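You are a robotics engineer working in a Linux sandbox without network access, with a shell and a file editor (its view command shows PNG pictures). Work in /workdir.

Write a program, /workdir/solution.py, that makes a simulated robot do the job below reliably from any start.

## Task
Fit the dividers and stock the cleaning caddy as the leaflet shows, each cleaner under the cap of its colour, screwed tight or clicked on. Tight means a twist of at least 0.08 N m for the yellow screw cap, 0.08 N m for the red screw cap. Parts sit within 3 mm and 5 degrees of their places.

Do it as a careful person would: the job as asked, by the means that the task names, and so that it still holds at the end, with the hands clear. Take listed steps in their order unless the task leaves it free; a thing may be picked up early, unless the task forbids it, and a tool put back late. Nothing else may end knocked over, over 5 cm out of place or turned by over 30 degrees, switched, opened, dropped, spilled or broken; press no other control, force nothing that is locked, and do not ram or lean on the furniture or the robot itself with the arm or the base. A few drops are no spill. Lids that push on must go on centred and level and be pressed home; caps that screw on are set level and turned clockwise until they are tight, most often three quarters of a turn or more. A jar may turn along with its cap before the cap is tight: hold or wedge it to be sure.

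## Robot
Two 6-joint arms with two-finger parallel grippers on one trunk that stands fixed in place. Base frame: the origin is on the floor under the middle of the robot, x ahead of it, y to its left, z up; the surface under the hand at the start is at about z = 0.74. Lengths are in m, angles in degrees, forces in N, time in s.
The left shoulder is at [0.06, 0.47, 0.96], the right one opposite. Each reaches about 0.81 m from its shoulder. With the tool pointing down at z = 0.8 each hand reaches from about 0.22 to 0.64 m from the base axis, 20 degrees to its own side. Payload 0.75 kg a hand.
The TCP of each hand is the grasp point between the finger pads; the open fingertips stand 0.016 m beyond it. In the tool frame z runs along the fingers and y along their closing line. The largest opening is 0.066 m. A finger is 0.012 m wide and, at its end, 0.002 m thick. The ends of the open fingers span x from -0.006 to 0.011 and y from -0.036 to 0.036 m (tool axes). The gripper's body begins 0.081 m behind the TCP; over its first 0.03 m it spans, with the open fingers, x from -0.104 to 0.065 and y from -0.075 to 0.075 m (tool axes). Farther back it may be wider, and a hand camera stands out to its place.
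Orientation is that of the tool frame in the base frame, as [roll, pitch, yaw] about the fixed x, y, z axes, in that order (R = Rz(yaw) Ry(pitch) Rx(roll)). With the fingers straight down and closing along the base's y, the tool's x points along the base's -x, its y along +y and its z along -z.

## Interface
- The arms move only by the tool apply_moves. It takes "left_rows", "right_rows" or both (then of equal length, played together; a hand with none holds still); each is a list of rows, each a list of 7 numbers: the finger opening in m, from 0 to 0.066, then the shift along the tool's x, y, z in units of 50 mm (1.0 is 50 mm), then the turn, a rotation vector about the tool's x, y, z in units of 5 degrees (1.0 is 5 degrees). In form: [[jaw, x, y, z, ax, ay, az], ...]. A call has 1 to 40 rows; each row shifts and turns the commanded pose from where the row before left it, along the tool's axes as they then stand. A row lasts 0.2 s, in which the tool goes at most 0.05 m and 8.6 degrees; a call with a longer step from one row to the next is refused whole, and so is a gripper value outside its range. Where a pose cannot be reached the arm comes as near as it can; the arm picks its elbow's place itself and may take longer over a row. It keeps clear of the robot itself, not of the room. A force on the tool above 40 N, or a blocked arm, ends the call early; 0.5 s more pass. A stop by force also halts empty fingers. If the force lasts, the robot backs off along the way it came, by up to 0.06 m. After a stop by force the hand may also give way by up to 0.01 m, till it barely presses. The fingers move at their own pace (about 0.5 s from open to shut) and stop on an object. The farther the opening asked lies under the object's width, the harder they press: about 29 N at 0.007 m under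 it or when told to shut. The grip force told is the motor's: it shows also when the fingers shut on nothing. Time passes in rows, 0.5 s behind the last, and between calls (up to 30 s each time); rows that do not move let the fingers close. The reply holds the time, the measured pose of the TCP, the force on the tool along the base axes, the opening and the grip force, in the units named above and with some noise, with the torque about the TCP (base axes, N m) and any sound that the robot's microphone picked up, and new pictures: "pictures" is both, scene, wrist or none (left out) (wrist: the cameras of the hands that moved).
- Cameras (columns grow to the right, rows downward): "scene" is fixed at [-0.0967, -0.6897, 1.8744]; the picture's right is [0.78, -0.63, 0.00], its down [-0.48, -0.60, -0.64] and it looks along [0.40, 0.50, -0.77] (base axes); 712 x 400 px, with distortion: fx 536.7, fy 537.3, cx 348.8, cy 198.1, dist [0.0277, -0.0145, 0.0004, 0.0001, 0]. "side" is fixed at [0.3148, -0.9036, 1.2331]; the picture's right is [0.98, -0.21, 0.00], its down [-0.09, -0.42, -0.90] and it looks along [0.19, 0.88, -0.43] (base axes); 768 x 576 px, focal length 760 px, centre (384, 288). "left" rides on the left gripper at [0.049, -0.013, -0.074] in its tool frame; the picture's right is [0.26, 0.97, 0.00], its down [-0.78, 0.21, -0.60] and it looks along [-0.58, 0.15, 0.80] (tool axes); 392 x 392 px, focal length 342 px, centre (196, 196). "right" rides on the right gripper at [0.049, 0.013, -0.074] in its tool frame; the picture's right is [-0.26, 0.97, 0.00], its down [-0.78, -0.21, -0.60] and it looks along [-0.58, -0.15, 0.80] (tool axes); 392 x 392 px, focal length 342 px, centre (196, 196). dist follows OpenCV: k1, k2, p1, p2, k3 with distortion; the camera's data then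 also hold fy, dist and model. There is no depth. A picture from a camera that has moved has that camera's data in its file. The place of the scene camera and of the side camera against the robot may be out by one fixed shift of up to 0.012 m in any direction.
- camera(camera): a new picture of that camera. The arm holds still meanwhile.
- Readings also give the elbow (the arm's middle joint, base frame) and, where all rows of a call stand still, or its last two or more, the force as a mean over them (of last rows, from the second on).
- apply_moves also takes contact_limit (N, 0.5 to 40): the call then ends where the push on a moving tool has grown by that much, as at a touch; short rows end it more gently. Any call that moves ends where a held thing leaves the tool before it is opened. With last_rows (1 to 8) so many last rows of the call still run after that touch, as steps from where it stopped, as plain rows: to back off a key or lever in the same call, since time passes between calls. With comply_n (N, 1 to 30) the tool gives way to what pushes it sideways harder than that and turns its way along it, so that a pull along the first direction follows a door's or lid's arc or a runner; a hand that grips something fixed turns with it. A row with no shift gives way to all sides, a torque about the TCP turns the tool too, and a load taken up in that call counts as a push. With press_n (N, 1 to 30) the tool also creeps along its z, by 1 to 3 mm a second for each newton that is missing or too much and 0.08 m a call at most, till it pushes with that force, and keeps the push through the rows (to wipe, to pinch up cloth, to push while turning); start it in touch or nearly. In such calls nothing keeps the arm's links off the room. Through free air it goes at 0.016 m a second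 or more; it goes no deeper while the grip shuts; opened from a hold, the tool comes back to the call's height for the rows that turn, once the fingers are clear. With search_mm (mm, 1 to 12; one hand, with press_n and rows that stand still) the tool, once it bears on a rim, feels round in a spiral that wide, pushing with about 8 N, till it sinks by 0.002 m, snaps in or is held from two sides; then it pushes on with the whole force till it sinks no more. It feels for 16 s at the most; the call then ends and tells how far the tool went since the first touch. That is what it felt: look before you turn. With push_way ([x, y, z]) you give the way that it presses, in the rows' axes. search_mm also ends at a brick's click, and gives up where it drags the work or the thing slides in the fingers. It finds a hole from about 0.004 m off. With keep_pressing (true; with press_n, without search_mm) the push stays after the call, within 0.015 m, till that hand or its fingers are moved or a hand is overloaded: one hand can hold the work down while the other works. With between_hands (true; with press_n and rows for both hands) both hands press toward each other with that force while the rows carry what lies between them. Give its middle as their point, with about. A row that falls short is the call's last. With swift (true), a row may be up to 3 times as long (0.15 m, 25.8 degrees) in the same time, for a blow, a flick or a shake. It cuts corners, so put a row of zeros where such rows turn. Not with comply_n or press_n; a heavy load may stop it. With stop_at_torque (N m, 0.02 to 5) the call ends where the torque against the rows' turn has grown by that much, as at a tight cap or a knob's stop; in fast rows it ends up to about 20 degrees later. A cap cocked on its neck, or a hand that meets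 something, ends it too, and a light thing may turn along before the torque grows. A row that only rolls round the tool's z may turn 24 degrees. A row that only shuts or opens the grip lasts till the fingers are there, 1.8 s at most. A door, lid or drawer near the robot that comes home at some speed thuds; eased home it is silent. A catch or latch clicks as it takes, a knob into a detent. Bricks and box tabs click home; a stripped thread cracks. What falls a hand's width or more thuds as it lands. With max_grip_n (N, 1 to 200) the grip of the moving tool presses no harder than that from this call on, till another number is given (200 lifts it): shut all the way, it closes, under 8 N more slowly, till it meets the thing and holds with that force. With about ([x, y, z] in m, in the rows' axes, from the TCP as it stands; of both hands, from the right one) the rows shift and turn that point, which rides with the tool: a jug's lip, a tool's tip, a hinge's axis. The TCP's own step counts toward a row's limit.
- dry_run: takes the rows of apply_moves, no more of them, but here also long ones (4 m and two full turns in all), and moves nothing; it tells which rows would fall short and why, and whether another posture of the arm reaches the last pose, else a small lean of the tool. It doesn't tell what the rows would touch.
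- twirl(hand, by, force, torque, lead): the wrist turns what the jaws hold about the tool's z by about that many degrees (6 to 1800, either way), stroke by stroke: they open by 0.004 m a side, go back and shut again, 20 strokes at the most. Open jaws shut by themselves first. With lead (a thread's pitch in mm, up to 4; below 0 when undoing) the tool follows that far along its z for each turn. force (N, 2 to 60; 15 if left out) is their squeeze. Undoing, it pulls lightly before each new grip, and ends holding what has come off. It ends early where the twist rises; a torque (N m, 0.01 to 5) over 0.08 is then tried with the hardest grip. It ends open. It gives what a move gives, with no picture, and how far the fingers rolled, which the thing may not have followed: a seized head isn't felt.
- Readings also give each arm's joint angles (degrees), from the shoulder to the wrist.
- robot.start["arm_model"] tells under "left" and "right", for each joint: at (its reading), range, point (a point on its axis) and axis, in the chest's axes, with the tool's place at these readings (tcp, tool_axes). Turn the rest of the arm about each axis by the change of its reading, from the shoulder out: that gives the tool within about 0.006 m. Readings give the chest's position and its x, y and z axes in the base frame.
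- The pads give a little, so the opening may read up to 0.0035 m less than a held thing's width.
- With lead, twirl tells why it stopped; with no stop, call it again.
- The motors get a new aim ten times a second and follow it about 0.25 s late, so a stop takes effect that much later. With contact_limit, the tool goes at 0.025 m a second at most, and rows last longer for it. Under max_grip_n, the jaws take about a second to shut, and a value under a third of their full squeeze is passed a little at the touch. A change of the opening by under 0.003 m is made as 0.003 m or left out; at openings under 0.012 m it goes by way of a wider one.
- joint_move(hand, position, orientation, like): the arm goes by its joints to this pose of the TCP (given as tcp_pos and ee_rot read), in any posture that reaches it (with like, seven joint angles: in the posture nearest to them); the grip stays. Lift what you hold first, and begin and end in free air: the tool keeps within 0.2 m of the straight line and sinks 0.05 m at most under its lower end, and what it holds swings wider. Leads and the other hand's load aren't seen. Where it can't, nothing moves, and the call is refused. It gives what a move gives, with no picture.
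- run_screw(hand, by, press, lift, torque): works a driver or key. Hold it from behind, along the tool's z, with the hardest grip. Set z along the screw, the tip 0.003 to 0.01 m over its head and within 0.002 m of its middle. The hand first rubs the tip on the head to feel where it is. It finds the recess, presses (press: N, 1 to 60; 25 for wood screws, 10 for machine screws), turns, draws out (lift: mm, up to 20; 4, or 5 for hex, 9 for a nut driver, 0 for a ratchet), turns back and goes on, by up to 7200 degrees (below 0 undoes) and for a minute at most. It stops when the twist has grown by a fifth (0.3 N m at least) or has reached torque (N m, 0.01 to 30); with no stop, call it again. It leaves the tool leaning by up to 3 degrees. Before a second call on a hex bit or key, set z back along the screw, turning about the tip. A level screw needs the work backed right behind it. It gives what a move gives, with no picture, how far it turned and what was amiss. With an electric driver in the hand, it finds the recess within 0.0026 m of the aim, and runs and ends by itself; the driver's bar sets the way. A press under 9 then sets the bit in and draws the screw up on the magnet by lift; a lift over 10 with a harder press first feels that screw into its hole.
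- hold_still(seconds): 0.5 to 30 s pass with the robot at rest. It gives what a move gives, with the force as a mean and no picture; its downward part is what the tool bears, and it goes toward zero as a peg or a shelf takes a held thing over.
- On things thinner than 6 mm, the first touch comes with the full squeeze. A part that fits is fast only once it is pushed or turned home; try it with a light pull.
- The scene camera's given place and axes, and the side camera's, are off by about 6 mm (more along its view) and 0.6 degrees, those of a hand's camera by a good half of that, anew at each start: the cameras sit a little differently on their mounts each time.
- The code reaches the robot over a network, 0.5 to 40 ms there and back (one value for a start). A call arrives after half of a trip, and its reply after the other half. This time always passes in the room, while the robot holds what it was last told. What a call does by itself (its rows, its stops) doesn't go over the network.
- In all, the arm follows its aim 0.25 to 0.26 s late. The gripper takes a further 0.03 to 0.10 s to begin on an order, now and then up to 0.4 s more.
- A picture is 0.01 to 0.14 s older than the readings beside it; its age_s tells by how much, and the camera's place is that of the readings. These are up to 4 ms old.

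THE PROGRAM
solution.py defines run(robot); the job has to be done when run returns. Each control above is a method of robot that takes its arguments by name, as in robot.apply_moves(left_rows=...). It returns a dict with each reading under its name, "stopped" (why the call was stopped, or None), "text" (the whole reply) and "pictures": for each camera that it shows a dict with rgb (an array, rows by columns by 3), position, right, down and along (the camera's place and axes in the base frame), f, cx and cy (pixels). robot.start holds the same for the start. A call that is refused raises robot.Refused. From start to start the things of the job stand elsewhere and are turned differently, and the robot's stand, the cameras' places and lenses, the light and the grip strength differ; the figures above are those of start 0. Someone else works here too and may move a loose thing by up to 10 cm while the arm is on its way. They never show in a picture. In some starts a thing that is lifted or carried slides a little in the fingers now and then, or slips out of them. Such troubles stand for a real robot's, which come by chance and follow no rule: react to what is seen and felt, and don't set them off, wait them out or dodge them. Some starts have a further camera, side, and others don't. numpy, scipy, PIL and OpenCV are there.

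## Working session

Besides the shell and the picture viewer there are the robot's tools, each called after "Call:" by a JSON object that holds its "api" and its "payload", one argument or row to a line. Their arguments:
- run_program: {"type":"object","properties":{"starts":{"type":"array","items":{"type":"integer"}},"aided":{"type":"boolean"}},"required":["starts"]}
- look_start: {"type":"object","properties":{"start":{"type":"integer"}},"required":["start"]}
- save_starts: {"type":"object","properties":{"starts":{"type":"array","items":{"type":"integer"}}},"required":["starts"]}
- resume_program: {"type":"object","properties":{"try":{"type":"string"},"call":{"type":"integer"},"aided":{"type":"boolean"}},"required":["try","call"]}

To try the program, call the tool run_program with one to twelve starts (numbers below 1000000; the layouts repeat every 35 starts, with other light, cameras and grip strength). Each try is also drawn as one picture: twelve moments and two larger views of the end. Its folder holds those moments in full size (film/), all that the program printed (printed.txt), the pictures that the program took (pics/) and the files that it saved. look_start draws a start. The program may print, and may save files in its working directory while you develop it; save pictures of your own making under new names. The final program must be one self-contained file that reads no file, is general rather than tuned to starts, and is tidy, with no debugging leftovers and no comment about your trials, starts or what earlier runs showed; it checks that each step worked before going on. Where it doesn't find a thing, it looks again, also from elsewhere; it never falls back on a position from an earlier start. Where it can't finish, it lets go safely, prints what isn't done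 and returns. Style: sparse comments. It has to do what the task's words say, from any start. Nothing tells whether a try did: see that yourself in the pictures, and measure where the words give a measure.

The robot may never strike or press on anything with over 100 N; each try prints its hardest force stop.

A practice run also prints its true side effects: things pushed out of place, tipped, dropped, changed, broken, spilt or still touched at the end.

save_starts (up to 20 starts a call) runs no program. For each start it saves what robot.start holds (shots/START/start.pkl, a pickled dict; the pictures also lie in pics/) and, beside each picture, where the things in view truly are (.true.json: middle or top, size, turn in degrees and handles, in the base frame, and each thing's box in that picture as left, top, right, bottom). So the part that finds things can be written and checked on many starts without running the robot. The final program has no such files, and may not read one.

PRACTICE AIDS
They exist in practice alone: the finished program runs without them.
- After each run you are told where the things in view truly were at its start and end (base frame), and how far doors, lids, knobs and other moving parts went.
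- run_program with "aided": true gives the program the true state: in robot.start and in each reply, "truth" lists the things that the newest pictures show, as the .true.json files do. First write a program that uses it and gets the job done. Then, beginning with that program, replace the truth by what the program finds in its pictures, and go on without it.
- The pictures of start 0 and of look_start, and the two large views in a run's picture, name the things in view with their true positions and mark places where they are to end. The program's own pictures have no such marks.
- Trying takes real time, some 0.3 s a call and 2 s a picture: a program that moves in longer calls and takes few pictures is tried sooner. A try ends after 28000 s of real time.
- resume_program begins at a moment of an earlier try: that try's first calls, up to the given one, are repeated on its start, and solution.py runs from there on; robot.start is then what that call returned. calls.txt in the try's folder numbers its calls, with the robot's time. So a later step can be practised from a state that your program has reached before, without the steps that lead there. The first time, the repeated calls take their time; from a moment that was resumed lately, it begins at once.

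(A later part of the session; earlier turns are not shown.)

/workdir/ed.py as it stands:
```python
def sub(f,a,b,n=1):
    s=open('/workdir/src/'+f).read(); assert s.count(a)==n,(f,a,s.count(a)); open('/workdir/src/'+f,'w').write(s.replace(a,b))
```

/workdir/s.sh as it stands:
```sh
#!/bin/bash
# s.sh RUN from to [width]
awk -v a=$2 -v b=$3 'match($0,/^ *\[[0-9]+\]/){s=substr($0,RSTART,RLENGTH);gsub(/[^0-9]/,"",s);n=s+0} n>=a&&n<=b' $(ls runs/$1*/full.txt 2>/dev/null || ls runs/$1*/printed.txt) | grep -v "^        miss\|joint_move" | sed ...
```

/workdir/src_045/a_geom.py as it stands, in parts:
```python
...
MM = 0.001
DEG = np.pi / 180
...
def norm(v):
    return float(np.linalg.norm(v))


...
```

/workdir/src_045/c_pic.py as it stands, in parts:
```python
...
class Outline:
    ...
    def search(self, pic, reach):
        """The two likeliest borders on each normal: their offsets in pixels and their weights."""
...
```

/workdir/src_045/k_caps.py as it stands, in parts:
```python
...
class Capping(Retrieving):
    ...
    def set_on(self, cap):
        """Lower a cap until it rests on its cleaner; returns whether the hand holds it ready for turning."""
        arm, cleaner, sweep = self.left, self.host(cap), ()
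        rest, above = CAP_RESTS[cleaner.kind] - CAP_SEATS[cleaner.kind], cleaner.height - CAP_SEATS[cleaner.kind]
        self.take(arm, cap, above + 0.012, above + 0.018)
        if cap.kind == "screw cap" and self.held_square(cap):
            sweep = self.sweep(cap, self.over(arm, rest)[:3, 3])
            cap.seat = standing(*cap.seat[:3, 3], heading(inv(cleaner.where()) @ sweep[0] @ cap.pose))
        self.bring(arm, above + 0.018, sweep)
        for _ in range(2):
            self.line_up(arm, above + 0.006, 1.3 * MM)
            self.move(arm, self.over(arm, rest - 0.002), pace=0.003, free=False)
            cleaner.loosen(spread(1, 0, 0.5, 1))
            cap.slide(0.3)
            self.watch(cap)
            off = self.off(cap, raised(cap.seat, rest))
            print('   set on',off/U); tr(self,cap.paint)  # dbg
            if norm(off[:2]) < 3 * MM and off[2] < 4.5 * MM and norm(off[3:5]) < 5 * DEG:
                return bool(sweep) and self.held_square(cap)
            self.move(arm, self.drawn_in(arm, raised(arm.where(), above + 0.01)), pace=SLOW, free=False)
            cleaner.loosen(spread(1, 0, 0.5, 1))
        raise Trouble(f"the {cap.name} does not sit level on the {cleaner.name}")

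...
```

```bash
cd /workdir && ./s.sh 047_start4023 300 335 190 | head -90
```

```text
 [300] right sees caddy:0.61 orange_can:0.61 blue_can:0.63 short_divi:0.63 red_bottle:0.49
 off [ 1.05 -2.01 -1.68 -0.54 -0.05 -0.25]
[301] 401s 2 r [0.2674, -0.0403, 0.8338] w0.0518 g32.9 F[-0.1, -0.9, 2.5] 
 down [ -0.33 -1.03 0.21 -0.33 -0.14 -0.14]
[302] 402s 1 r [0.2669, -0.04, 0.8337] w0.0626 g0.1 F[-0.2, -0.6, -0.2] 
[303] 403s 4 r [0.2677, -0.0389, 0.897] w0.0626 g0.0 F[0.6, 0.9, -2.1] 
[304] 404s 1 r [0.268, -0.0385, 0.898] w0.0658 g0.1 F[0.3, 0.5, -2.1] 
 [305] left sees red_bottle:0.61 green_shak:0.95 purple_sha:0.89 blue_can:0.92 orange_can:0.88 caddy:0.48
 [306] right sees blue_cap:1.00 red_bottle:0.90 caddy:0.77 purple_sha:1.00 orange_can:0.77 blue_can:0.72 short_divi:0.65
 END off red bottle [ -1.26 -0.58 -0.01 0.16 -0.12 0.73]
=== stock red bottle True call 306
=== checkpoint 306 call 306
grip yellow cap [ 0.00 0.00 13.30] cost 1 [-179.89 0.06 135.00]
[307] 408s 16 l [0.4473, 0.164, 0.8027] w0.0661 g0.2 F[-3.4, 2.9, 1.2] 
 [308] left sees yellow_cap:0.93 orange_cap:1.00 purple_cap:1.00 green_cap:1.00 blue_cap:0.96
[309] 410s 3 l [0.4456, 0.1683, 0.7868] w0.0528 g0.1 F[0.3, -0.6, 2.1] 
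[310] 411s 3 l [0.4461, 0.1693, 0.7635] w0.0528 g0.1 F[0.4, -0.2, 0.9] 
[311] 412s 1 l [0.4462, 0.1697, 0.7633] w0.0339 g32.6 F[0.8, 0.1, 1.7] 
[312] 413s 2 l [0.4476, 0.1679, 0.7911] w0.0339 g32.7 F[0.2, -0.3, -3.2] 
[313] 416s 6 r [0.2092, 0.0338, 0.897] w0.0658 g0.0 F[-0.4, 5.6, -1.2] 
 post az -156 dip 22 dist 0.25
[314] 420s 18 l [0.337, 0.1062, 0.8927] w0.0339 g32.9 F[0.0, -0.9, 2.0] 
 [315] left sees yellow_cap:0.95 blue_cap:1.00 green_cap:0.93 yellow_bot:0.66 caddy:0.81 blue_can:0.70 long_divid:0.86
 [316] right sees yellow_cap:0.96 orange_cap:1.00 red_cap:1.00 yellow_bot:0.88 purple_sha:0.84 green_shak:0.91 orange_can:0.71 blue_can:1.00 caddy:0.50 short_divi:0.86 long_divid:0.61
 off [ 1.43 2.41 9.82 0.50 -0.31 -0.28]
[317] 422s 2 l [0.3352, 0.1042, 0.8818] w0.0339 g33.0 F[-0.1, -1.3, 1.7] 
 refit yellow bottle 0.48 -> 0.93 [ 0.47 -3.20 -6.32 -0.23 0.09 -0.14]
 [318] left sees yellow_cap:0.98 purple_cap:0.94 blue_cap:1.00 green_cap:0.98 caddy:0.96 blue_can:0.95 long_divid:0.75 yellow_bot:0.93
 [319] right sees yellow_cap:1.00 orange_cap:1.00 yellow_bot:0.77 purple_sha:0.85 green_shak:0.88 orange_can:0.71 blue_can:0.77 caddy:0.49 short_divi:0.89 long_divid:0.61
 off [ 5.38 1.13 -1.80 -0.09 0.69 0.01]
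[320] 423s 1 l [0.3312, 0.1028, 0.8844] w0.0339 g32.4 F[3.0, -4.2, -0.6] 
[321] 424s 4 l [0.3287, 0.102, 0.8834] w0.0339 g32.7 F[-0.5, -0.9, 2.1] 
 [322] left sees yellow_cap:1.00 purple_cap:1.00 blue_cap:1.00 green_cap:0.98 yellow_bot:0.76 caddy:0.96 blue_can:1.00 short_divi:0.60 long_divid:0.90
 [323] right sees yellow_cap:1.00 orange_cap:1.00 yellow_bot:0.86 purple_sha:0.86 green_shak:0.85 orange_can:0.73 blue_can:0.69 caddy:0.44 short_divi:0.83
 off [ -0.96 -0.45 -0.37 -0.09 0.26 -0.08]
[324] 426s 5 l [0.3294, 0.1016, 0.8749] w0.0339 g32.9 F[-2.1, 0.5, 14.4] 
 [325] left sees yellow_cap:0.97 purple_cap:1.00 blue_cap:1.00 green_cap:1.00 yellow_bot:0.76 caddy:1.00 blue_can:1.00 short_divi:0.61
 [326] right sees yellow_cap:1.00 orange_cap:1.00 yellow_bot:0.68 purple_sha:0.84 green_shak:0.87 orange_can:0.71 blue_can:0.69 caddy:0.42 short_divi:0.84
 set on [ 1.49 -0.52 3.92 0.06 -0.84 0.34]
 TRUE yellow bottle [0.335, 0.102, 0.8] yaw=-90.0 tilt=0 foot_top_z=[0.744, 0.856]
 TRUE yellow screw cap [0.327, 0.1, 0.865] yaw=-44.0 tilt=2 foot_top_z=[0.855, 0.875]
[328] 436s twirl {'hand': 'left', 'by': 100.0, 'force': 15, 'torque': 0.15, 'lead': 3} l [0.3276, 0.1159, 0.8694] w0.0525 g0.1 F[0.0, -0.7, 2.3] ['fingers rolled: 100.0', 'strokes: 2']
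[330] 441s 20 l [0.328, 0.1045, 0.8654] w0.0486 g0.1 F[-1.1, 3.7, 0.2] 
[331] 445s twirl {'hand': 'left', 'by': 100.0, 'force': 15, 'torque': 0.15, 'lead': 3} l [0.3267, 0.1033, 0.8659] w0.0 g2.1 F[-1.7, 3.5, 1.4] the jaws are shut, and hold nothing ['fingers ro
trouble: the fingers have lost the yellow cap
 TRUE yellow bottle [0.34, 0.102, 0.8] yaw=-89.0 tilt=0 foot_top_z=[0.744, 0.856]
 TRUE yellow screw cap [0.299, 0.14, 0.82] yaw=-36.0 tilt=90 foot_top_z=[0.797, 0.843]
[334] 447s 1 l [0.3256, 0.1056, 0.8636] w0.0109 g0.0 F[2.0, -1.7, 1.5] 
[335] 448s 5 l [0.3245, 0.1071, 0.9182] w0.0109 g0.1 F[1.3, -0.4, -2.0] 
```

```bash
cd /workdir && for s in 047_start4019 047_start4031 047_start4045 046_start4015; do echo "#### $s"; awk '/grip red cap/{p=1} p{print} /twirl/{if(p) exit}' runs/$s/full.txt | grep -v "^        miss\|joint_move" | sed 's/  */ /g' | grep -E "post|off|refit|set on|TRUE|sees|trouble" | sed -E 's/(blue|green|purple|orange|yellow|short|long)[a-z_]*:[0-9.]+ ?//g' | cut -c1-120; done
```

```text
#### 047_start4019
 [615] left sees red_cap:0.94
 post az -110 dip 22 dist 0.25
 [623] left sees red_cap:0.97 red_bottle:0.80 caddy:0.87 
 [624] right sees red_cap:0.80 red_bottle:0.88 caddy:0.70
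 off [ -0.12 0.42 7.08 -0.59 -0.65 1.04]
 [626] left sees red_cap:1.00 red_bottle:0.87 caddy:0.82 
 [627] right sees red_cap:0.61 red_bottle:0.88 caddy:0.71
 off [ 0.22 0.53 -1.12 -0.09 0.07 0.44]
 [629] left sees red_cap:1.00 red_bottle:0.98 caddy:0.80 
 [630] right sees red_cap:1.00 red_bottle:0.88 caddy:0.71
 set on [ 0.73 1.47 6.71 -2.05 1.04 1.02]
 TRUE red bottle [0.266, -0.044, 0.8] yaw=-88.0 tilt=0 foot_top_z=[0.744, 0.856]
 TRUE red screw cap [0.267, -0.043, 0.863] yaw=4.0 tilt=3 foot_top_z=[0.852, 0.874]
 [633] left sees caddy:0.96 red_cap:0.62 red_bottle:0.55 
 [634] right sees red_cap:0.65 caddy:0.73 red_bottle:0.04
 off [ 1.28 5.80 9.64 -1.41 1.97 -0.70]
 refit red bottle 0.05 -> 0.64 [ 3.31 1.60 0.95 -0.44 0.86 -0.45]
 [638] left sees red_cap:0.95 caddy:0.93 red_bottle:0.64
 refit red bottle 0.24 -> 0.65 [ 0.03 6.99 5.44 0.81 5.22 -2.41]
 [639] right sees red_cap:0.87 caddy:0.75 red_bottle:0.65
 off [ -3.01 -6.93 -8.96 0.46 -0.12 -6.43]
 refit red bottle 0.50 -> 0.77 [ 1.40 -5.10 0.07 -0.13 -4.94 5.56]
 [642] left sees red_cap:1.00 caddy:0.71 red_bottle:0.77 
 [643] right sees red_cap:0.91 red_bottle:0.84 caddy:0.72 
 off [ 4.06 3.06 6.35 -0.17 0.52 7.42]
 [647] left sees red_cap:0.97 red_bottle:0.71 caddy:0.99 
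 [648] right sees red_cap:0.73 red_bottle:0.90 caddy:0.74 
 off [ -0.53 1.54 -0.07 0.74 -0.53 -0.16]
 [650] left sees red_cap:1.00 red_bottle:0.68 caddy:0.96 
 [651] right sees red_cap:0.93 red_bottle:0.91 caddy:0.73
 set on [ -1.62 0.91 6.66 0.13 -1.88 -0.95]
 TRUE red bottle [0.263, -0.041, 0.801] yaw=-87.0 tilt=2 foot_top_z=[0.744, 0.858]
 TRUE red screw cap [0.261, -0.041, 0.866] yaw=4.0 tilt=2 foot_top_z=[0.856, 0.876]
trouble: the red cap does not sit level on the red bottle
 TRUE red bottle [0.263, -0.04, 0.8] yaw=-87.0 tilt=0 foot_top_z=[0.744, 0.856]
 TRUE red screw cap [0.261, -0.04, 0.886] yaw=4.0 tilt=2 foot_top_z=[0.876, 0.897]
 [663] right sees red_bottle:0.80 caddy:0.54 
 [665] right sees red_bottle:0.94 caddy:0.64 
 post az -110 dip 22 dist 0.25
 [668] left sees red_cap:0.95 red_bottle:0.75 caddy:0.99 
 [669] right sees red_cap:1.00 red_bottle:0.89 caddy:0.73
 off [ -1.61 1.07 7.64 0.36 0.92 -0.57]
 [673] left sees red_cap:0.97 red_bottle:0.73 caddy:0.99 
 [674] right sees red_cap:1.00 red_bottle:0.86 caddy:0.73
 off [ 0.24 1.53 -4.86 0.83 -0.40 0.14]
 [676] left sees red_cap:1.00 red_bottle:0.70 caddy:0.88 
 [677] right sees red_bottle:0.94 caddy:0.73 
 set on [ 0.24 0.74 -0.98 0.32 -0.40 0.04]
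 TRUE red bottle [0.262, -0.039, 0.8] yaw=-87.0 tilt=0 foot_top_z=[0.744, 0.856]
 TRUE red screw cap [0.262, -0.039, 0.858] yaw=5.0 tilt=0 foot_top_z=[0.848, 0.868]
#### 047_start4031
 [629] left sees red_cap:0.80
 post az -110 dip 23 dist 0.25
 [636] left sees red_cap:0.83 red_bottle:0.90 caddy:0.88 
 [637] right sees red_cap:1.00 red_bottle:0.86 caddy:0.76
 off [ -0.52 1.73 11.98 -0.65 0.38 -0.34]
 [640] left sees red_cap:1.00 red_bottle:0.86 caddy:0.79 
 [641] right sees red_cap:1.00 red_bottle:0.83 caddy:0.74
 off [ -0.85 0.82 -2.53 -0.21 -0.24 0.22]
 [643] left sees red_cap:1.00 red_bottle:0.84 caddy:0.78 
 [644] right sees red_cap:1.00 red_bottle:0.92 caddy:0.74
 set on [ -1.63 -0.70 6.50 -0.30 -0.29 0.43]
 TRUE red bottle [0.26, -0.04, 0.8] yaw=-94.0 tilt=0 foot_top_z=[0.744, 0.856]
 TRUE red screw cap [0.257, -0.042, 0.865] yaw=6.0 tilt=1 foot_top_z=[0.856, 0.875]
 [647] left sees red_cap:0.81 red_bottle:0.88 caddy:0.88 
 [648] right sees red_cap:1.00 red_bottle:0.92 caddy:0.75 
 off [ -1.84 -1.28 15.66 -0.20 -0.42 0.95]
 [650] left sees red_cap:0.97 red_bottle:0.86 caddy:0.86 
 [651] right sees red_cap:0.89 red_bottle:0.90 caddy:0.75
 off [ -0.96 0.32 -1.55 -0.03 -0.09 0.11]
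 [653] left sees red_cap:1.00 red_bottle:0.84 caddy:0.80 
 [654] right sees red_bottle:0.88 caddy:0.70
 set on [ 0.66 0.81 -1.22 -0.50 -0.18 -0.19]
 TRUE red bottle [0.259, -0.04, 0.8] yaw=-94.0 tilt=0 foot_top_z=[0.744, 0.856]
 TRUE red screw cap [0.259, -0.04, 0.858] yaw=5.0 tilt=0 foot_top_z=[0.848, 0.868]
#### 047_start4045
 [627] left sees red_cap:0.80
 post az -111 dip 22 dist 0.25
 [636] left sees red_cap:0.86 red_bottle:0.74 caddy:0.94 
 [637] right sees red_cap:0.87 red_bottle:0.92 caddy:0.67
 off [ 1.76 1.09 12.30 -0.83 0.50 -0.08]
 [641] left sees red_cap:0.87 red_bottle:0.83 caddy:0.97
 [642] right sees red_cap:1.00 red_bottle:0.93 caddy:0.67
 off [ 0.11 -0.68 1.73 -0.21 -0.07 -0.34]
 [644] left sees red_cap:0.93 red_bottle:0.90 caddy:0.99 
 [645] right sees red_bottle:0.93 caddy:0.67
 set on [ -0.18 -0.39 4.16 1.13 -1.70 -0.40]
 TRUE red bottle [0.269, -0.042, 0.8] yaw=-93.0 tilt=0 foot_top_z=[0.744, 0.856]
 TRUE red screw cap [0.267, -0.045, 0.864] yaw=6.0 tilt=8 foot_top_z=[0.851, 0.877]
#### 046_start4015
 [1573] left sees red_cap:0.86
 post az -50 dip 22 dist 0.29
trouble: TEST drop
 TRUE red bottle [0.267, -0.043, 0.8] yaw=-93.0 tilt=0 foot_top_z=[0.744, 0.856]
 TRUE red screw cap [0.554, 0.237, 0.753] yaw=-88.0 tilt=0 foot_top_z=[0.744, 0.763]
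 [1595] right sees red_cap:1.00 red_bottle:0.91 caddy:0.69 
 [1597] right sees red_bottle:0.98 caddy:0.74 
 [1599] left sees red_cap:1.00 
 [1601] left sees red_cap:0.82
 post az -110 dip 22 dist 0.29
trouble: TEST drop
 TRUE red bottle [0.267, -0.043, 0.8] yaw=-93.0 tilt=0 foot_top_z=[0.744, 0.856]
 TRUE red screw cap [0.554, 0.237, 0.753] yaw=-88.0 tilt=0 foot_top_z=[0.744, 0.763]
 [1623] right sees red_cap:1.00 red_bottle:0.89 caddy:0.71 
 [1625] right sees red_bottle:0.94 caddy:0.74 
 [1627] left sees red_cap:1.00 
 [1629] left sees red_cap:0.86
 post az -50 dip 21 dist 0.29
 refit caddy 0.01 -> 0.71 [ 4.25 -4.58 -2.62 0.01 -0.33 0.28]
 [1636] left sees red_cap:1.00 red_bottle:0.88 caddy:0.71
 [1637] right sees red_cap:1.00 red_bottle:0.96 caddy:0.95 
 off [ 1.55 -2.42 11.83 -0.91 -0.17 1.00]
 refit caddy 0.49 -> 0.78 [ 2.23 -2.35 1.07 0.58 0.17 0.04]
 [1641] left sees red_cap:1.00 red_bottle:0.67 caddy:0.78 
 [1642] right sees red_bottle:1.00 caddy:0.94 
 off [ -1.68 -0.43 -2.60 -0.44 -0.15 -0.05]
 refit red bottle 0.47 -> 0.73 [ -1.41 2.67 -2.66 -0.08 -0.07 -0.01]
 [1645] left sees red_cap:1.00 caddy:0.93 red_bottle:0.73
 [1646] right sees red_bottle:0.97 caddy:0.93 
 off [ -1.06 1.72 -3.81 0.44 -0.52 0.26]
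 [1648] left sees red_cap:1.00 red_bottle:0.86 caddy:0.81 
 [1649] right sees red_cap:0.67 red_bottle:1.00 caddy:0.93 
 off [ 1.08 -0.08 4.58 -0.40 -0.56 -0.53]
 [1651] left sees red_cap:1.00 red_bottle:0.67 caddy:0.85 
 [1652] right sees red_bottle:1.00 caddy:0.91 
 set on [ 0.26 -0.11 4.28 -0.04 -0.21 -0.06]
 TRUE red bottle [0.267, -0.044, 0.8] yaw=-93.0 tilt=0 foot_top_z=[0.744, 0.856]
 TRUE red screw cap [0.268, -0.045, 0.865] yaw=-67.0 tilt=2 foot_top_z=[0.854, 0.875]
```

```bash
cd /workdir && cat > t58.py <<'E'
import glob,re,sys
rows=[]
for d in sorted(glob.glob('runs/047_*')+glob.glob('runs/046_*')+glob.glob('runs/04[89]_*')+glob.glob('runs/05*_*')):
    try: L=open(d+'/full.txt').read().split('\n')
    except: continue
    for i,l in enumerate(L):
        if l.strip().startswith('set on'):
            off=[float(x) for x in re.findall(r'-?\d+\.\d+',l)]
            j=i
            while not re.match(r'\[\d+\].* l \[',L[j]): j-=1
            F=eval(re.search(r'F(\[.*?\])',L[j]).group(1)); miss=L[j+1] if 'miss' in L[j+1] else ''
            mz=float(re.findall(r'-?\d+\.\d+',miss)[2]) if miss else 0
            T=[x for x in L[i+1:i+4] if 'TRUE' in x]
            cap=[x for x in T if 'cap' in x or 'lid' in x]; cl=[x for x in T if x not in cap]
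            if not cap or not cl: continue
            pc=eval(re.search(r'\[.*?\]',cap[0]).group(0)); pb=eval(re.search(r'\[.*?\]',cl[0]).group(0))
            tilt=int(re.search(r'tilt=(\d+)',cap[0]).group(1))
            k=i+1
            while k<len(L) and not (L[k].startswith('trouble') or L[k].startswith('===') or 'set on' in L[k]): k+=1
            rows.append((cl[0].split()[2],cl[0].split()[1],d[-4:],off,F[2],mz,[round((a-b)*1000) for a,b in zip(pc,pb)],tilt,L[k][:50] if k<len(L) else ''))
for r in sorted(rows,key=lambda r:(r[0],r[3][2])):
    if r[7]<170 and (len(sys.argv)<2 or r[0]==sys.argv[1]): print(r[1][:3],r[2],'%5.1f %5.1f %5.1f t%3.1f'%(*r[3][:3],(r[3][3]**2+r[3][4]**2)**.5),'F%5.1f mz%5.1f'%(r[4],r[5]),r[6],r[7],'' if 'True' in r[8] else r[8][:40])
E
python3 t58.py
```

```text
yel 4014  -0.0   1.6  -2.6 t0.3 F  5.0 mz -0.6 [1, 0, 59] 3 
red 4024   0.8   1.3  -1.4 t0.8 F 11.1 mz  1.0 [0, 0, 58] 0 
yel 4024   1.1  -0.0  -1.4 t0.7 F  6.5 mz  0.8 [0, 0, 58] 0 
red 4031   0.7   0.8  -1.2 t0.5 F  8.6 mz  1.1 [0, 0, 58] 0 
red 4017   1.1   1.9  -1.2 t1.4 F  3.4 mz  0.3 [0, 1, 58] 1 
red 4013   0.8   0.0  -1.1 t0.2 F  9.4 mz  1.4 [1, 0, 58] 0 
yel 4045   0.1  -0.2  -1.1 t0.6 F  8.8 mz  1.6 [0, 0, 58] 1 
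red 4018   0.6   0.7  -1.0 t0.1 F  9.1 mz  1.0 [0, 0, 58] 0 trouble: the red bottle is not seen wher
red 4019   0.2   0.7  -1.0 t0.5 F  6.1 mz  0.8 [0, 0, 58] 0 
red 4036   0.4   1.1  -1.0 t0.2 F  6.2 mz  0.8 [0, 1, 58] 0 
yel 4021  -0.3  -0.2  -0.9 t0.7 F  6.4 mz  0.7 [0, 0, 58] 0 
yel 4040  -0.0  -0.2  -0.8 t1.1 F  4.8 mz  1.0 [0, 0, 58] 0 
yel 4022  -0.1  -0.2  -0.7 t0.4 F  6.7 mz  1.0 [0, 0, 58] 0 
yel 4016   0.4  -0.5  -0.7 t0.8 F 12.8 mz  1.3 [1, -1, 58] 0 
yel 4031   0.8   0.2  -0.7 t1.3 F  4.4 mz  0.4 [0, -1, 58] 0 
yel 4036   0.8  -0.0  -0.6 t0.5 F  2.2 mz  1.4 [0, 0, 58] 0 
red 4022   0.6   0.3  -0.6 t0.7 F  4.8 mz  1.6 [0, 0, 58] 1 
red 4023   0.4   0.3  -0.5 t0.4 F  5.7 mz  1.6 [0, 0, 58] 0 
yel 4020  -0.1  -0.2  -0.4 t0.5 F  8.7 mz  1.4 [0, 0, 58] 0 trouble: the yellow bottle is not seen w
yel 4019   0.3  -0.3  -0.4 t0.3 F  5.4 mz  1.6 [0, -1, 58] 1 
red 4040   1.0  -0.1  -0.1 t1.0 F  6.6 mz  2.0 [1, 0, 58] 2 
red 4020  -0.0   0.4   0.0 t0.4 F 11.1 mz  0.4 [0, 0, 58] 0 
yel 4017  -0.2  -0.7   0.1 t1.7 F  7.1 mz  1.8 [0, -2, 58] 1 
yel 4018   0.5  -3.9   0.1 t1.2 F  8.0 mz  1.3 [0, 0, 58] 1    set on [  0.50  -1.09   0.26  -0.35  
red 4021   0.7  -0.3   0.2 t1.3 F  6.7 mz  1.7 [1, -1, 58] 2 
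yel 4018   0.5  -1.1   0.3 t0.4 F  6.4 mz  2.2 [0, 0, 58] 1 
yel 4023   1.5  -0.5   3.9 t0.8 F 14.4 mz  5.9 [-8, -2, 65] 2 trouble: the fingers have lost the yello
red 4045  -0.2  -0.4   4.2 t2.0 F 13.2 mz  6.5 [-2, -3, 64] 8 
red 4015   0.3  -0.1   4.3 t0.2 F  8.3 mz  6.8 [1, -1, 65] 2 
red 4031  -1.6  -0.7   6.5 t0.4 F 12.7 mz  7.8 [-3, -2, 65] 1    set on [  0.66   0.81  -1.22  -0.50  
red 4019  -1.6   0.9   6.7 t1.9 F 16.3 mz  8.5 [-2, 0, 65] 2 trouble: the red cap does not sit level 
red 4019   0.7   1.5   6.7 t2.3 F 15.3 mz  8.9 [1, 1, 63] 3    set on [ -1.62   0.91   6.66   0.13  
blu 4019   0.0   0.8  -1.9 t0.4 F  9.2 mz  1.0 [0, 0, 54] 0 
blu 4022   0.2   0.4  -1.4 t0.8 F 10.6 mz -0.6 [0, -1, 54] 1 
blu 4024   0.3   1.1  -1.4 t0.5 F  3.1 mz  0.9 [1, -1, 54] 0 
blu 4018   0.4  -0.3  -1.3 t1.0 F 10.2 mz  0.3 [1, -1, 54] 1 
blu 4023   0.0   0.5  -1.2 t0.4 F  5.7 mz  0.6 [0, -1, 54] 0 
blu 4036   0.4   0.3  -1.2 t0.4 F  7.3 mz  0.3 [0, -1, 54] 0 
ora 4023   0.1   0.2  -1.1 t0.7 F  8.8 mz  0.3 [0, 0, 54] 0 
blu 4017  -0.7  -0.1  -1.1 t0.2 F  5.1 mz  0.6 [0, -1, 54] 0 
blu 4021   0.8  -0.2  -1.0 t1.2 F  8.0 mz  0.3 [0, -1, 54] 1 
ora 4021   1.1  -2.2  -0.9 t0.3 F 11.4 mz  0.8 [0, 0, 54] 0 
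blu 4040   0.0   1.0  -0.9 t0.5 F  4.4 mz  1.4 [1, 0, 54] 0 
ora 4036   0.4   1.3  -0.8 t0.6 F  6.2 mz  1.0 [1, 0, 54] 0 
blu 4016  -0.1   0.3  -0.8 t0.9 F  4.2 mz  1.3 [0, 0, 54] 1 
ora 4017   1.4   0.4  -0.8 t2.5 F  3.6 mz  0.6 [0, 0, 54] 0 
blu 4020   1.2  -0.6  -0.8 t1.9 F  3.5 mz  0.8 [1, 0, 54] 0 
ora 4019  -0.2  -0.1  -0.8 t0.6 F 10.4 mz  1.0 [0, -1, 54] 0 
ora 4014  -0.3   0.6  -0.8 t0.3 F  3.4 mz  0.8 [0, 0, 55] 1 
ora 4013   0.4  -0.6  -0.7 t2.0 F  5.8 mz  0.8 [1, -1, 54] 0 
ora 4022   0.7  -2.5  -0.7 t0.4 F  4.4 mz  0.8 [1, 0, 54] 0 
ora 4031   1.9  -1.1  -0.7 t2.2 F  7.4 mz -1.0 [0, 0, 54] 0 
blu 4045   0.4   0.6  -0.6 t1.2 F  4.9 mz  1.1 [1, -1, 54] 0 
blu 4013   0.3  -0.8  -0.6 t1.0 F  3.4 mz  1.2 [0, -1, 54] 1 
ora 4016  -0.1   0.1  -0.6 t1.6 F  7.6 mz  3.1 [0, -1, 54] 0 
blu 4031  -0.2   2.0  -0.5 t1.4 F  7.0 mz  0.6 [1, 0, 54] 0 
ora 4018   0.7   2.1  -0.4 t0.5 F  8.6 mz  0.8 [1, 0, 54] 1 
ora 4045   0.3  -0.4  -0.3 t0.2 F  5.4 mz  0.9 [0, -1, 54] 0 
ora 4020   0.4   0.1  -0.2 t0.3 F  9.1 mz -0.2 [1, 0, 54] 0 
ora 4040   0.4  -0.0  -0.2 t0.5 F 10.0 mz  0.1 [1, 0, 54] 0 
ora 4024   0.8   0.9   0.1 t1.4 F  1.2 mz  1.6 [1, 0, 54] 0 
pur 4013   0.4   1.2  -1.6 t0.7 F  4.9 mz  0.2 [0, 0, 47] 1 
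gre 4031   0.3  -0.9  -1.5 t0.2 F  4.5 mz -0.0 [0, 0, 47] 1 
gre 4021   0.1   2.6  -1.3 t1.5 F  4.9 mz  0.7 [0, 0, 47] 1 
pur 4021  -0.2   0.3  -1.3 t1.1 F 10.0 mz -0.2 [1, 0, 47] 0 
pur 4022  -0.6   0.3  -1.0 t0.2 F  6.1 mz  1.1 [1, -1, 47] 0 
gre 4023  -0.0  -0.5  -0.9 t0.6 F  7.7 mz  0.8 [0, -1, 47] 1 
gre 4020   0.1   0.1  -0.9 t0.5 F  6.9 mz  0.6 [0, -1, 47] 0 
gre 4018   0.4  -0.4  -0.9 t0.3 F  9.7 mz  1.2 [1, 0, 47] 1 
gre 4015   0.7   0.1  -0.9 t0.6 F  5.6 mz  0.8 [0, 0, 47] 1 
gre 4022   0.2   0.4  -0.7 t0.4 F  3.6 mz  0.7 [0, 0, 47] 1 
gre 4024  -1.3   0.9  -0.7 t0.5 F  7.4 mz  1.1 [0, 0, 47] 0 
pur 4024   0.0  -0.2  -0.6 t0.1 F  6.8 mz  1.0 [0, 0, 47] 0 
gre 4040  -0.7   1.6  -0.6 t0.4 F  6.7 mz  1.1 [0, -1, 47] 1 
gre 4036   0.2  -0.2  -0.6 t0.2 F  6.4 mz  0.6 [0, 0, 47] 1 
pur 4020   0.2   0.6  -0.6 t0.5 F  4.7 mz  1.1 [0, -1, 47] 0 
pur 4040  -0.3   0.8  -0.6 t0.3 F  3.9 mz  0.9 [0, 0, 47] 1 
pur 4018  -0.1   0.4  -0.5 t0.2 F  9.3 mz  0.9 [0, 0, 47] 0 
gre 4019   0.5  -0.2  -0.5 t0.2 F  5.3 mz  1.1 [0, 0, 47] 1 
gre 4013  -0.2   0.8  -0.5 t0.3 F  7.1 mz  1.5 [0, 0, 47] 0 
pur 4023  -0.6   0.9  -0.4 t0.2 F  7.1 mz  1.0 [0, -1, 47] 0 
pur 4031  -0.2   0.1  -0.4 t0.6 F  5.5 mz  1.1 [0, 0, 47] 1 
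pur 4019  -1.3   1.3  -0.4 t0.1 F  6.3 mz  1.2 [1, -1, 47] 0 
gre 4017   0.5  -0.4  -0.4 t1.0 F  7.0 mz  0.9 [0, -1, 47] 1 
pur 4017   0.0  -0.2  -0.3 t0.3 F 11.3 mz  1.1 [1, 0, 47] 0 
gre 4014  -0.3  -0.6  -0.2 t0.7 F  7.0 mz  1.0 [0, -1, 47] 1 
gre 4045  -0.6  -0.3   0.1 t0.3 F  3.4 mz  1.3 [0, 0, 47] 1 
pur 4036   0.3   0.5   0.2 t2.9 F  5.4 mz  1.0 [0, 0, 47] 3 
pur 4045   0.9   0.5   0.3 t1.4 F  5.0 mz  1.3 [0, 0, 47] 1 
gre 4016   0.1  -0.0   0.9 t3.1 F  6.9 mz  1.5 [-1, 0, 48] 4 
```

```bash
cd /workdir && python3 - <<'E'
from ed import sub
sub('k_caps.py',"off[2] < 4.5 * MM and norm(off[3:5]) < 5 * DEG:\n                return bool(sweep)","off[2] < 2.5 * MM and norm(off[3:5]) < 5 * DEG:\n                return bool(sweep)")
E
cat x8.py; grep -h -n "DROP" runs/046_*/full.txt | head -5; ls runs/046_start4013 | head -30
```

```text
# natural-like drops of cleaners and caps: the dev program opens the fingers early in the carry
_out=sys.stdout
def say(*a): print(*a);print(*a,file=_out)
_follow,_attempt,_centred=Job.follow,Job.attempt,Job.centred
PLAN={};DROPS=2
def truth(s):
    T={}
    for c in('scene','left','right'):
        r=s.robot.robot.camera(camera=c);s.robot.n+=1;s.robot.L.append(('camera',{},{}))
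        for t in r.get('truth',()): T[(t['name'],tuple(t['centre']))]=t
    return list(T.values())
def follow(s,paths,free=True):
    for arm in paths:
        d=arm.held
        if d and PLAN.get(d) and len(paths[arm])>6 and norm((d.where()-d.origin)[:3,3])<0.06 and not s.cap_on(d):
            PLAN[d]-=1;n=s.rng.integers(1,min(8,len(paths[arm])-1));rows=np.array(arm.rows(paths[arm][:n+2]));rows[-2:,0]=min(OPEN,arm.width+0.008)
            s.call('apply_moves',**{arm.name+'_rows':rows.tolist()});s.call('hold_still',seconds=1.5);s.jaws(arm,0);arm.aim=arm.read
            t=[t for t in truth(s) if d.name.startswith(tname(t['name']))]
            say('DROP',d.name,n,*[(t['centre'],t['tilt']) for t in t],'call',s.robot.n)
            raise Trouble('TEST drop')
    _follow(s,paths,free)
def attempt(s,step,thing):
    ok=_attempt(s,step,thing)
    (print if ok else say)('===',step.__name__,thing.name,ok,'call',s.robot.n)
    return ok
def compare(s):
    T=truth(s);c=[t for t in T if 'caddy' in t['name'] or 'divider' in t['name']];F=standing(*np.mean([t['centre'] for t in c],0)[:2],TABLE,[t for t in c if 'caddy' in t['name']][0]['yaw']*DEG)
    for cl,(_,_,col,row) in zip(s.cleaners,STOCK):
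        for t in T:
            if t['name']==cl.name and len(c)==4: print('CMP',cl.name,*(s.caddy.where()[:3,:3].T@s.off_cell(cl)[:3]/MM)[:2].round(2),*((carry(inv(F),t['centre'])[:2]-(col*CELL[0],row*CELL[1]))/MM).round(2))
Job.follow,Job.attempt=follow,attempt
def run(robot):
    sys.stdout=open('full.txt','w');instrument(Job);job=Job(Logged(robot));job.rng=rng=np.random.default_rng(int(abs(robot.start['left_tcp_pos'][0])*1e4))
    for d in job.cleaners+job.caps: PLAN[d]=DROPS
    try:
        for step,thing,_,_ in job.steps():
            if thing in job.caps and not job.in_cell(job.host(thing)): continue
            if not job.attempt(step,thing): checkpoint(job,'%03d'%job.robot.n);job.empty_hands()
        for arm in job.arms: job.travel(arm,job.home(arm))
        judge(job);compare(job)
    finally:
        dump(job);sys.stdout.close();sys.stdout=_out
        import collections
        print(dict(collections.Counter(l.strip()[9:70] for l in open('full.txt') if l.startswith('trouble'))))
ATTEMPTS=6
255:DROP yellow bottle 4 ([0.479, -0.45, 0.8], 0) call 159
289:DROP yellow bottle 6 ([0.376, -0.446, 0.773], 102) call 185
482:DROP blue can 2 ([0.474, -0.286, 0.807], 0) call 349
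516:DROP blue can 6 ([0.446, -0.217, 0.803], 0) call 375
613:DROP orange can 1 ([0.572, -0.366, 0.807], 0) call 437
calls.txt
ck_328.pkl
film
film.png
full.txt
log_0000.pkl
log_0060.pkl
log_0120.pkl
log_0180.pkl
log_0240.pkl
log_0300.pkl
log_0360.pkl
log_0420.pkl
log_0480.pkl
log_0540.pkl
log_0600.pkl
log_0660.pkl
log_0720.pkl
log_0780.pkl
log_0840.pkl
log_0900.pkl
log_0960.pkl
log_1020.pkl
log_1080.pkl
log_1140.pkl
log_1200.pkl
log_1260.pkl
log_1320.pkl
ov
pics
```

```bash
cd /workdir && cat lib.py; sed -n 1,400p src/c_pic.py
```

```text
import glob,pickle,time,sys
import os
for _f in sorted(glob.glob('/workdir/'+os.environ.get('SRC','src')+'/*.py')): exec(compile(open(_f).read(),_f,'exec'))
import truth as TR
from PIL import Image
from mont import mont
np.set_printoptions(suppress=True,linewidth=200,formatter={'float':lambda x:'%6.2f'%x})
U=np.repeat([MM,DEG],3)
def tname(n):
    w=n.split()
    if n=='cleaning caddy': return 'caddy'
    if w[-1] in('cap','lid'): return w[0]+' cap'
    return n
def true_pose(things,thing):
    c=[t for t in things if thing.name.startswith(tname(t['name']))]
    if not c: return None
    t=min(c,key=lambda t:np.linalg.norm(np.array(t['centre'])-thing.centre()))
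    return t
def errs(sc,things):
    for th in sc.known():
        t=true_pose(things,th)
        if t is None: continue
        per={'caddy':np.pi,'divider':np.pi,'bottle':np.pi/2}.get(th.kind)
        print('   %-16s'%th.name,(th.centre()-t['centre'])/MM,'%5.1f'%(wrap(heading(th.where())-t['yaw']*DEG,per)/DEG if per else 0),'sd',np.sqrt(np.diag(sc.belief.P)[th.slots])/U)
def overlay(sc,arm,pic,scale=1.5,things=None):
    im=cv2.resize(pic.rgb,None,fx=scale,fy=scale,interpolation=cv2.INTER_CUBIC);C=arm.camera.where()
    arm.fingers.solids=finger_shapes(round(arm.width,4),True)
    for th in (things or sc.known())+[arm.fingers]:
        if th.pose is None: continue
        o=Outline(pic,th,inv(C)@th.where(),sc.pieces(C,th))
        if len(o.uv)==0: continue
        off,w=o.search(pic,3);good=((abs(off)<1.1)&(w>.08)).any(1)
        for uv,g in zip(o.uv,good): cv2.circle(im,tuple(int(x) for x in ((uv+.5)*scale-.5)*8),8,(255,0,255) if g else (0,255,255),-1,8,3)
    return Image.fromarray(im)
class Replay:
    Refused=KeyError
    def __init__(s,L): s.L=L;s.start=L[0][2];s.n=0
    def __getattr__(s,name):
        def f(**kw):
            s.n+=1;assert s.L[s.n][0]==name,(s.n,name,s.L[s.n][0]);return s.L[s.n][2]
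        return f
def load_log(d): return sum((pickle.load(open(f,'rb')) for f in sorted(glob.glob(d+'/log*.pkl'))),[])
def truth_of(L):
    T={}
    for _,_,r in L:
        for t in r.get('truth',()): T[(t['name'],round(t['centre'][0],2) if t['name']=='short divider' else 0)]=t
    return list(T.values())
class _U(pickle.Unpickler):
    def persistent_load(s,n): return globals().get(n)
def load_ck(path): return _U(open('/workdir/runs/'+path,'rb')).load()
def load_at(run,n): return _U(open(f'/workdir/v/at_{run}_{n}.pkl','rb')).load()
# the range of hue in degrees, and the saturation from which a paint counts
HUES = {"red": (-11, 15, 0.33), "orange": (14, 40, 0.38), "yellow": (36, 68, 0.36), "green": (72, 145, 0.3),
        "teal": (167, 197, 0.34), "blue": (196, 236, 0.28), "purple": (243, 301, 0.26)}
TABLE_TINT = (-0.19, -0.06)  # the logarithms of its red and its blue over its green
OPPONENT = np.array([[0.23, 0.23, 0.23], [0.707, -0.707, 0.0], [0.408, 0.408, -0.816]], np.float32)


def white_balance(pictures):
    """The gains that give the table, the commonest green in these pictures, its own colour."""
    smooth = [cv2.GaussianBlur(data["rgb"].astype(np.float32), (0, 0), 1.5) for data in pictures]
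    pixels = np.vstack([img[::3, ::3].reshape(-1, 3) for img in smooth])
    pixels = pixels[(pixels.max(1) < 235) & (pixels.min(1) > 45)]
    tints = np.log(pixels[:, ::2] / pixels[:, 1:2])
    tints = tints[np.abs(tints.mean(1) + 0.135) < 0.065]
    counts, reds, blues = np.histogram2d(*tints.T, bins=60, range=[(-0.45, 0.15), (-0.3, 0.3)])
    red, blue = np.unravel_index(cv2.GaussianBlur(counts, (0, 0), 1.5).argmax(), counts.shape)
    return np.exp(np.clip([TABLE_TINT[0] - reds[red], 0, TABLE_TINT[1] - blues[blue]], -0.15, 0.15)).astype(np.float32)


def camera_pose(data):
    u, _, v = np.linalg.svd(np.c_[data["right"], data["down"], data["along"]])
    return frame(data["position"], u @ v)


class Picture:
    """A camera's picture, with a map of how much each pixel looks like each paint."""

    def __init__(self, data, gains):
        self.rgb = data["rgb"]
        self.size = np.array(self.rgb.shape[1::-1])
        self.focal = np.array([data["f"], data.get("fy", data["f"])])
        self.middle = np.array([data["cx"], data["cy"]]) - 0.5
        self.dist = np.asarray(data.get("dist", np.zeros(5)), float)
        self.given = camera_pose(data)
        raw = cv2.GaussianBlur(self.rgb.astype(np.float32), (0, 0), 0.7)
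        glare = ramp(raw.min(2), 190, 235)
        self.colour, img = raw @ OPPONENT.T, raw * (gains + glare[..., None] * (1 - gains))
        hue, sat, val = cv2.split(cv2.cvtColor(img / 255, cv2.COLOR_RGB2HSV))
        self.paint = {}
        for name, (low, high, least) in HUES.items():
            off, width = wrap(hue - (low + high) / 2, 360), (high - low) / 2
            if name == "orange":  # where red is clipped, orange drifts toward yellow
                off = np.where(off > 0, off * ramp(raw[..., 0], 262, 238), off)
            self.paint[name] = (ramp(np.abs(off), width + 3.5, width - 3.5) * ramp(sat, least - 0.1, least + 0.1)
                                * ramp(sat * val, 0.03, 0.09))
        sheen = 0.48 * ramp(np.abs(hue - 184), 16, 9) * ramp(sat, 0.12, 0.24) * ramp(val, 0.2, 0.3)
        self.paint["teal"] = np.maximum(self.paint["teal"], sheen)
        warmth = img[..., 0] / (img[..., 1] + 1)
        self.paint["white"] = ramp(warmth, 0.8, 1.0) * ramp(sat, 0.3, 0.2) * ramp(val, 0.12, 0.3)
        self.paint["metal"] = self.paint["white"] * 0.6
        self.paint["none"] = glare
        self.paint["dark"] = ramp(val, 0.55, 0.15) * ramp(sat * val, 0.16, 0.08)

    def project(self, Q):
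        xy = Q[:, :2] / Q[:, 2:]
        if self.dist.any():
            k1, k2, p1, p2, k3 = self.dist
            x, y = xy.T
            r = np.minimum(x * x + y * y, 1.5)
            s = 1 + r * (k1 + r * (k2 + r * k3))
            xy = np.c_[x * s + 2 * p1 * x * y + p2 * (r + 2 * x * x), y * s + p1 * (r + 2 * y * y) + 2 * p2 * x * y]
        return xy * self.focal + self.middle

    def flow(self, Q, centre):
        """How the points' pixels move with a shift of their thing and a turn about its centre."""
        shift = np.zeros((len(Q), 2, 3))
        shift[:, 0, 0], shift[:, 1, 1], shift[:, :, 2] = 1, 1, -Q[:, :2] / Q[:, 2:]
        shift *= self.focal[:, None] / Q[:, 2, None, None]
        return np.concatenate([shift, np.cross((Q - centre)[:, None], shift)], axis=2)

    def rays(self, uv):
        xy = (np.asarray(uv, float).reshape(-1, 2) - self.middle) / self.focal
        if self.dist.any():
            xy = cv2.undistortPoints(xy[:, None], np.eye(3), self.dist)[:, 0]
        d = np.c_[xy, np.ones(len(xy))]
        return d / np.linalg.norm(d, axis=1, keepdims=True)

    def inside(self, uv, margin=3):
        return ((uv > margin) & (uv < self.size - 1 - margin)).all(-1)


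def sample(img, uv):
    shape = uv.shape[:-1]
    flat = uv.reshape(-1, uv.shape[-2], 2).astype(np.float32)
    out = cv2.remap(img, flat, None, cv2.INTER_LINEAR, borderMode=cv2.BORDER_REPLICATE)
    return out.reshape(shape + img.shape[2:])


def cast(pieces, rays):
    """The nearest piece along each camera ray (-1 for none); pieces are (name, solid, pose in the camera)."""
    depth, which = np.full(len(rays), np.inf), np.full(len(rays), -1)
    last = None
    for k, (_, solid, T) in enumerate(pieces):
        if T is not last:
            origin, local, last = inv(T)[:3, 3], rays @ T[:3, :3], T
        t = solid.hit(origin, local)
        closer = t < depth
        depth[closer], which[closer] = t[closer], k
    return which, depth


class Outline:
    """Points on the visible borders of one thing, as a camera should see them."""

    def __init__(self, pic, thing, T, others):
        pieces = [(thing.name, solid, T) for solid in thing.solids] + others
        rims = [self.rim(pic, solid, T, k) for k, solid in enumerate(thing.solids) if solid.traced]
        rim = np.vstack(rims)
        self.X, self.normal, self.owner = rim[:, :3], rim[:, 3:5], rim[:, 5].astype(int)
        self.follow(pic, T)
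        self.keep(pic.inside(self.uv))
        # from above, a label's edge passes for the foot
        if thing.label[0] and abs(T[:3, 2] @ T[:3, 3]) > 0.92 * norm(T[:3, 3]):
            self.keep(self.X[:, 2] > thing.label[0] - thing.label[1])
        if not len(self.uv):
            return
        paints = np.array([p[1].paint for p in pieces] + ["none"])
        own = np.arange(len(pieces) + 1) < len(thing.solids)
        probes = pic.rays(self.uv + np.array([-0.7, 0.7, 3.0, -3.0])[:, None, None] * self.normal)
        distance = np.linalg.norm(self.Q, axis=1)
        which, depth = cast(pieces, np.vstack([probes, self.Q / distance[:, None]]))
        which, depth = which.reshape(5, -1), depth.reshape(5, -1)
        which[(paints[which] == "dark") & (depth > distance + 0.012)] = -1
        within, beside, beyond, deeper = which[:4]
        self.inner, self.outer = paints[self.owner], paints[beside]
        self.keep(own[within] & (paints[within] == self.inner) & (self.outer != self.inner) & (self.outer != "dark")
                  & (distance < depth[4] + 1.5 * MM) & (paints[beyond] == self.outer)
                  & ((paints[deeper] != "dark") | (self.inner == "dark")))

    @staticmethod
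    def rim(pic, solid, T, owner):
        Q = carry(T, solid.verts)
        if Q[:, 2].min() < 0.008:
            return np.zeros((0, 6))
        uv = pic.project(Q)
        a = cv2.convexHull(uv.astype(np.float32), returnPoints=False)[:, 0]
        b = np.roll(a, -1)
        side = uv[b] - uv[a]
        length = np.linalg.norm(side, axis=1) + 1e-9
        ends = np.cumsum(length)
        s = np.arange(2, min(ends[-1], 6000), 4)
        e = np.searchsorted(ends, s)
        f = 1 - (ends[e] - s) / length[e]
        f = (f / Q[b[e], 2] / (f / Q[b[e], 2] + (1 - f) / Q[a[e], 2]))[:, None]
        normal = side[e, ::-1] * [1, -1] / length[e, None]
        normal *= np.sign(((uv[a[e]] - uv.mean(0)) * normal).sum(1))[:, None]
        return np.c_[solid.verts[a[e]] * (1 - f) + solid.verts[b[e]] * f, normal, np.full(len(s), owner)]

    def keep(self, mask):
        for key, value in list(vars(self).items()):
            setattr(self, key, value[mask])

    def follow(self, pic, T):
        self.Q = carry(T, self.X)
        self.uv = pic.project(self.Q)
        self.flow = pic.flow(self.Q, T[:3, 3])

    def contrast(self, pic, inside, outside, rows=slice(None)):
        """How well the paints at these pairs of places suit the borders; one row for each point."""
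        total = np.zeros(inside.shape[:2], np.float32)
        for names, sign in ((self.inner[rows], 1), (self.outer[rows], -1)):
            for name in set(names):
                at = names == name
                step = sign * (sample(pic.paint[name], inside[at]) - sample(pic.paint[name], outside[at]))
                faint = name in ("white", "metal") and sign < 0
                total[at] += 0.6 * np.abs(step) if name == "none" else 0.3 * step if faint else step
        return np.clip(total, 0, 1) * pic.inside(inside, 0) * pic.inside(outside, 0)

    def align(self, pic, S):
        """A rough change of pose, drawn from the covariance S, that lays the outline on the paint."""
        rows = slice(None, None, 1 + len(self.uv) // 90)
        flow, uv, normal = self.flow[rows], self.uv[rows, None], self.normal[rows, None]
        rng, root = np.random.default_rng(0), np.linalg.cholesky(S)
        mean, scatter = np.zeros(6), 1.4 * np.eye(6)
        for _ in range(5):
            draws = mean + np.vstack([np.zeros(6), rng.normal(size=(500, 6))]) @ scatter.T
            moved = (flow @ root @ draws.T).transpose(0, 2, 1)
            reach = np.clip(0.5 * moved.std(1).mean(), 2, 8)
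            at = uv + moved
            score = sum(self.contrast(pic, at - d * normal, at + d * normal, rows).mean(0) for d in (reach, reach / 2))
            best = draws[np.argsort(0.006 * (draws ** 2).sum(1) - score)[:25]]
            mean = best.mean(0)
            scatter = np.linalg.cholesky(np.cov(best.T) + 0.12 * scatter @ scatter.T)
        return root @ best[:5].mean(0)

    def search(self, pic, reach):
        """The two likeliest borders on each normal: their offsets in pixels and their weights."""
        line = self.uv[:, None] + np.arange(-reach - 3, reach + 4)[:, None] * self.normal[:, None]
        along = self.normal[:, None, ::-1] * [1, -1]
        colour = sum(sample(pic.colour, line + k * along) for k in (-1.2, 0, 1.2)) / 3
        slope = np.linalg.norm(colour[:, 3:-1] - colour[:, 1:-3], axis=2) / 2
        n = line.shape[1]
        step = sum(self.contrast(pic, line[:, 3 - k:n - 3 - k], line[:, 3 + k:n - 3 + k]) for k in (2, 3)) / 2
        left, mid, right = slope[:, :-2], slope[:, 1:-1], slope[:, 2:]
        score = ((mid >= left) & (mid > right)) * ramp(step, 0.05, 0.6) * mid / (mid + 4) * ramp(mid, 1.0, 2.5)
        offset = np.arange(-reach, reach + 1) + 0.5 * (left - right) / np.minimum(left - 2 * mid + right, -1e-6)
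        best = np.argsort(-score, axis=1)[:, :2]
        return np.take_along_axis(offset, best, 1), np.take_along_axis(score, best, 1)


Fit = namedtuple("Fit", "step information share points")


def trace(pic, thing, start, S, others, within=None):
    """Fit a thing's outline from the pose start, known to the covariance S; within limits its shift in pixels."""
    outline = Outline(pic, thing, start, others)
    if len(outline.uv) < 14:
        return None
    T, search = start, S
    if within:
        flow = outline.flow.mean(0)
        search = S - S @ flow.T @ np.linalg.solve(flow @ S @ flow.T + within ** 2 * np.eye(2), flow @ S)
    if np.einsum("nij,jk,nik->n", outline.flow, search, outline.flow).mean() > 2.5 ** 2:
        T = nudge(start, outline.align(pic, search))
        outline = Outline(pic, thing, T, others)
    # the seventh unknown is how far blur swells the outline
    prior = block_diag(np.linalg.inv(S), 1 / 0.35 ** 2)
    for reach, width in ((7, 3.0), (5, 1.6), (3, 0.9), (3, 0.7)):
        if width == 0.9 and norm(gap(start, T) * [1, 1, 1, 0.1, 0.1, 0.1]) > 2 * MM:
            outline = Outline(pic, thing, T, others)
        n = len(outline.uv)
        if n < 14:
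            return None
        offsets, scores = outline.search(pic, reach)
        J = np.c_[np.einsum("ni,nij->nj", outline.normal, outline.flow), np.ones(n)]
        so_far, step = np.r_[gap(start, T), 0], np.zeros(7)
        variance = (0.5 * width) ** 2 * max(1, n / 30)
        for _ in range(4):
            miss = offsets - (J @ step)[:, None]
            weights = scores / (1 + (miss / width) ** 2) ** 2
            pick = np.arange(n), weights.argmax(1)
            H = J.T @ (J * weights[pick][:, None]) / variance
            step = np.linalg.solve(H + prior, J.T @ (weights * offsets)[pick] / variance - prior @ so_far)
        T = nudge(T, step[:6])
        outline.follow(pic, T)
    good = ((np.abs(miss) < 1.1) & (scores > 0.08)).any(1)
    plain = (outline.inner != "metal") & (np.abs(outline.X[:, 2] - thing.label[0]) >= thing.label[1])
    information = H[:6, :6] - np.outer(H[:6, 6], H[6, :6]) / (H[6, 6] + prior[6, 6])
    return Fit(gap(start, T), information, good.sum() / max((good | plain).sum(), 0.4 * n), n)
```

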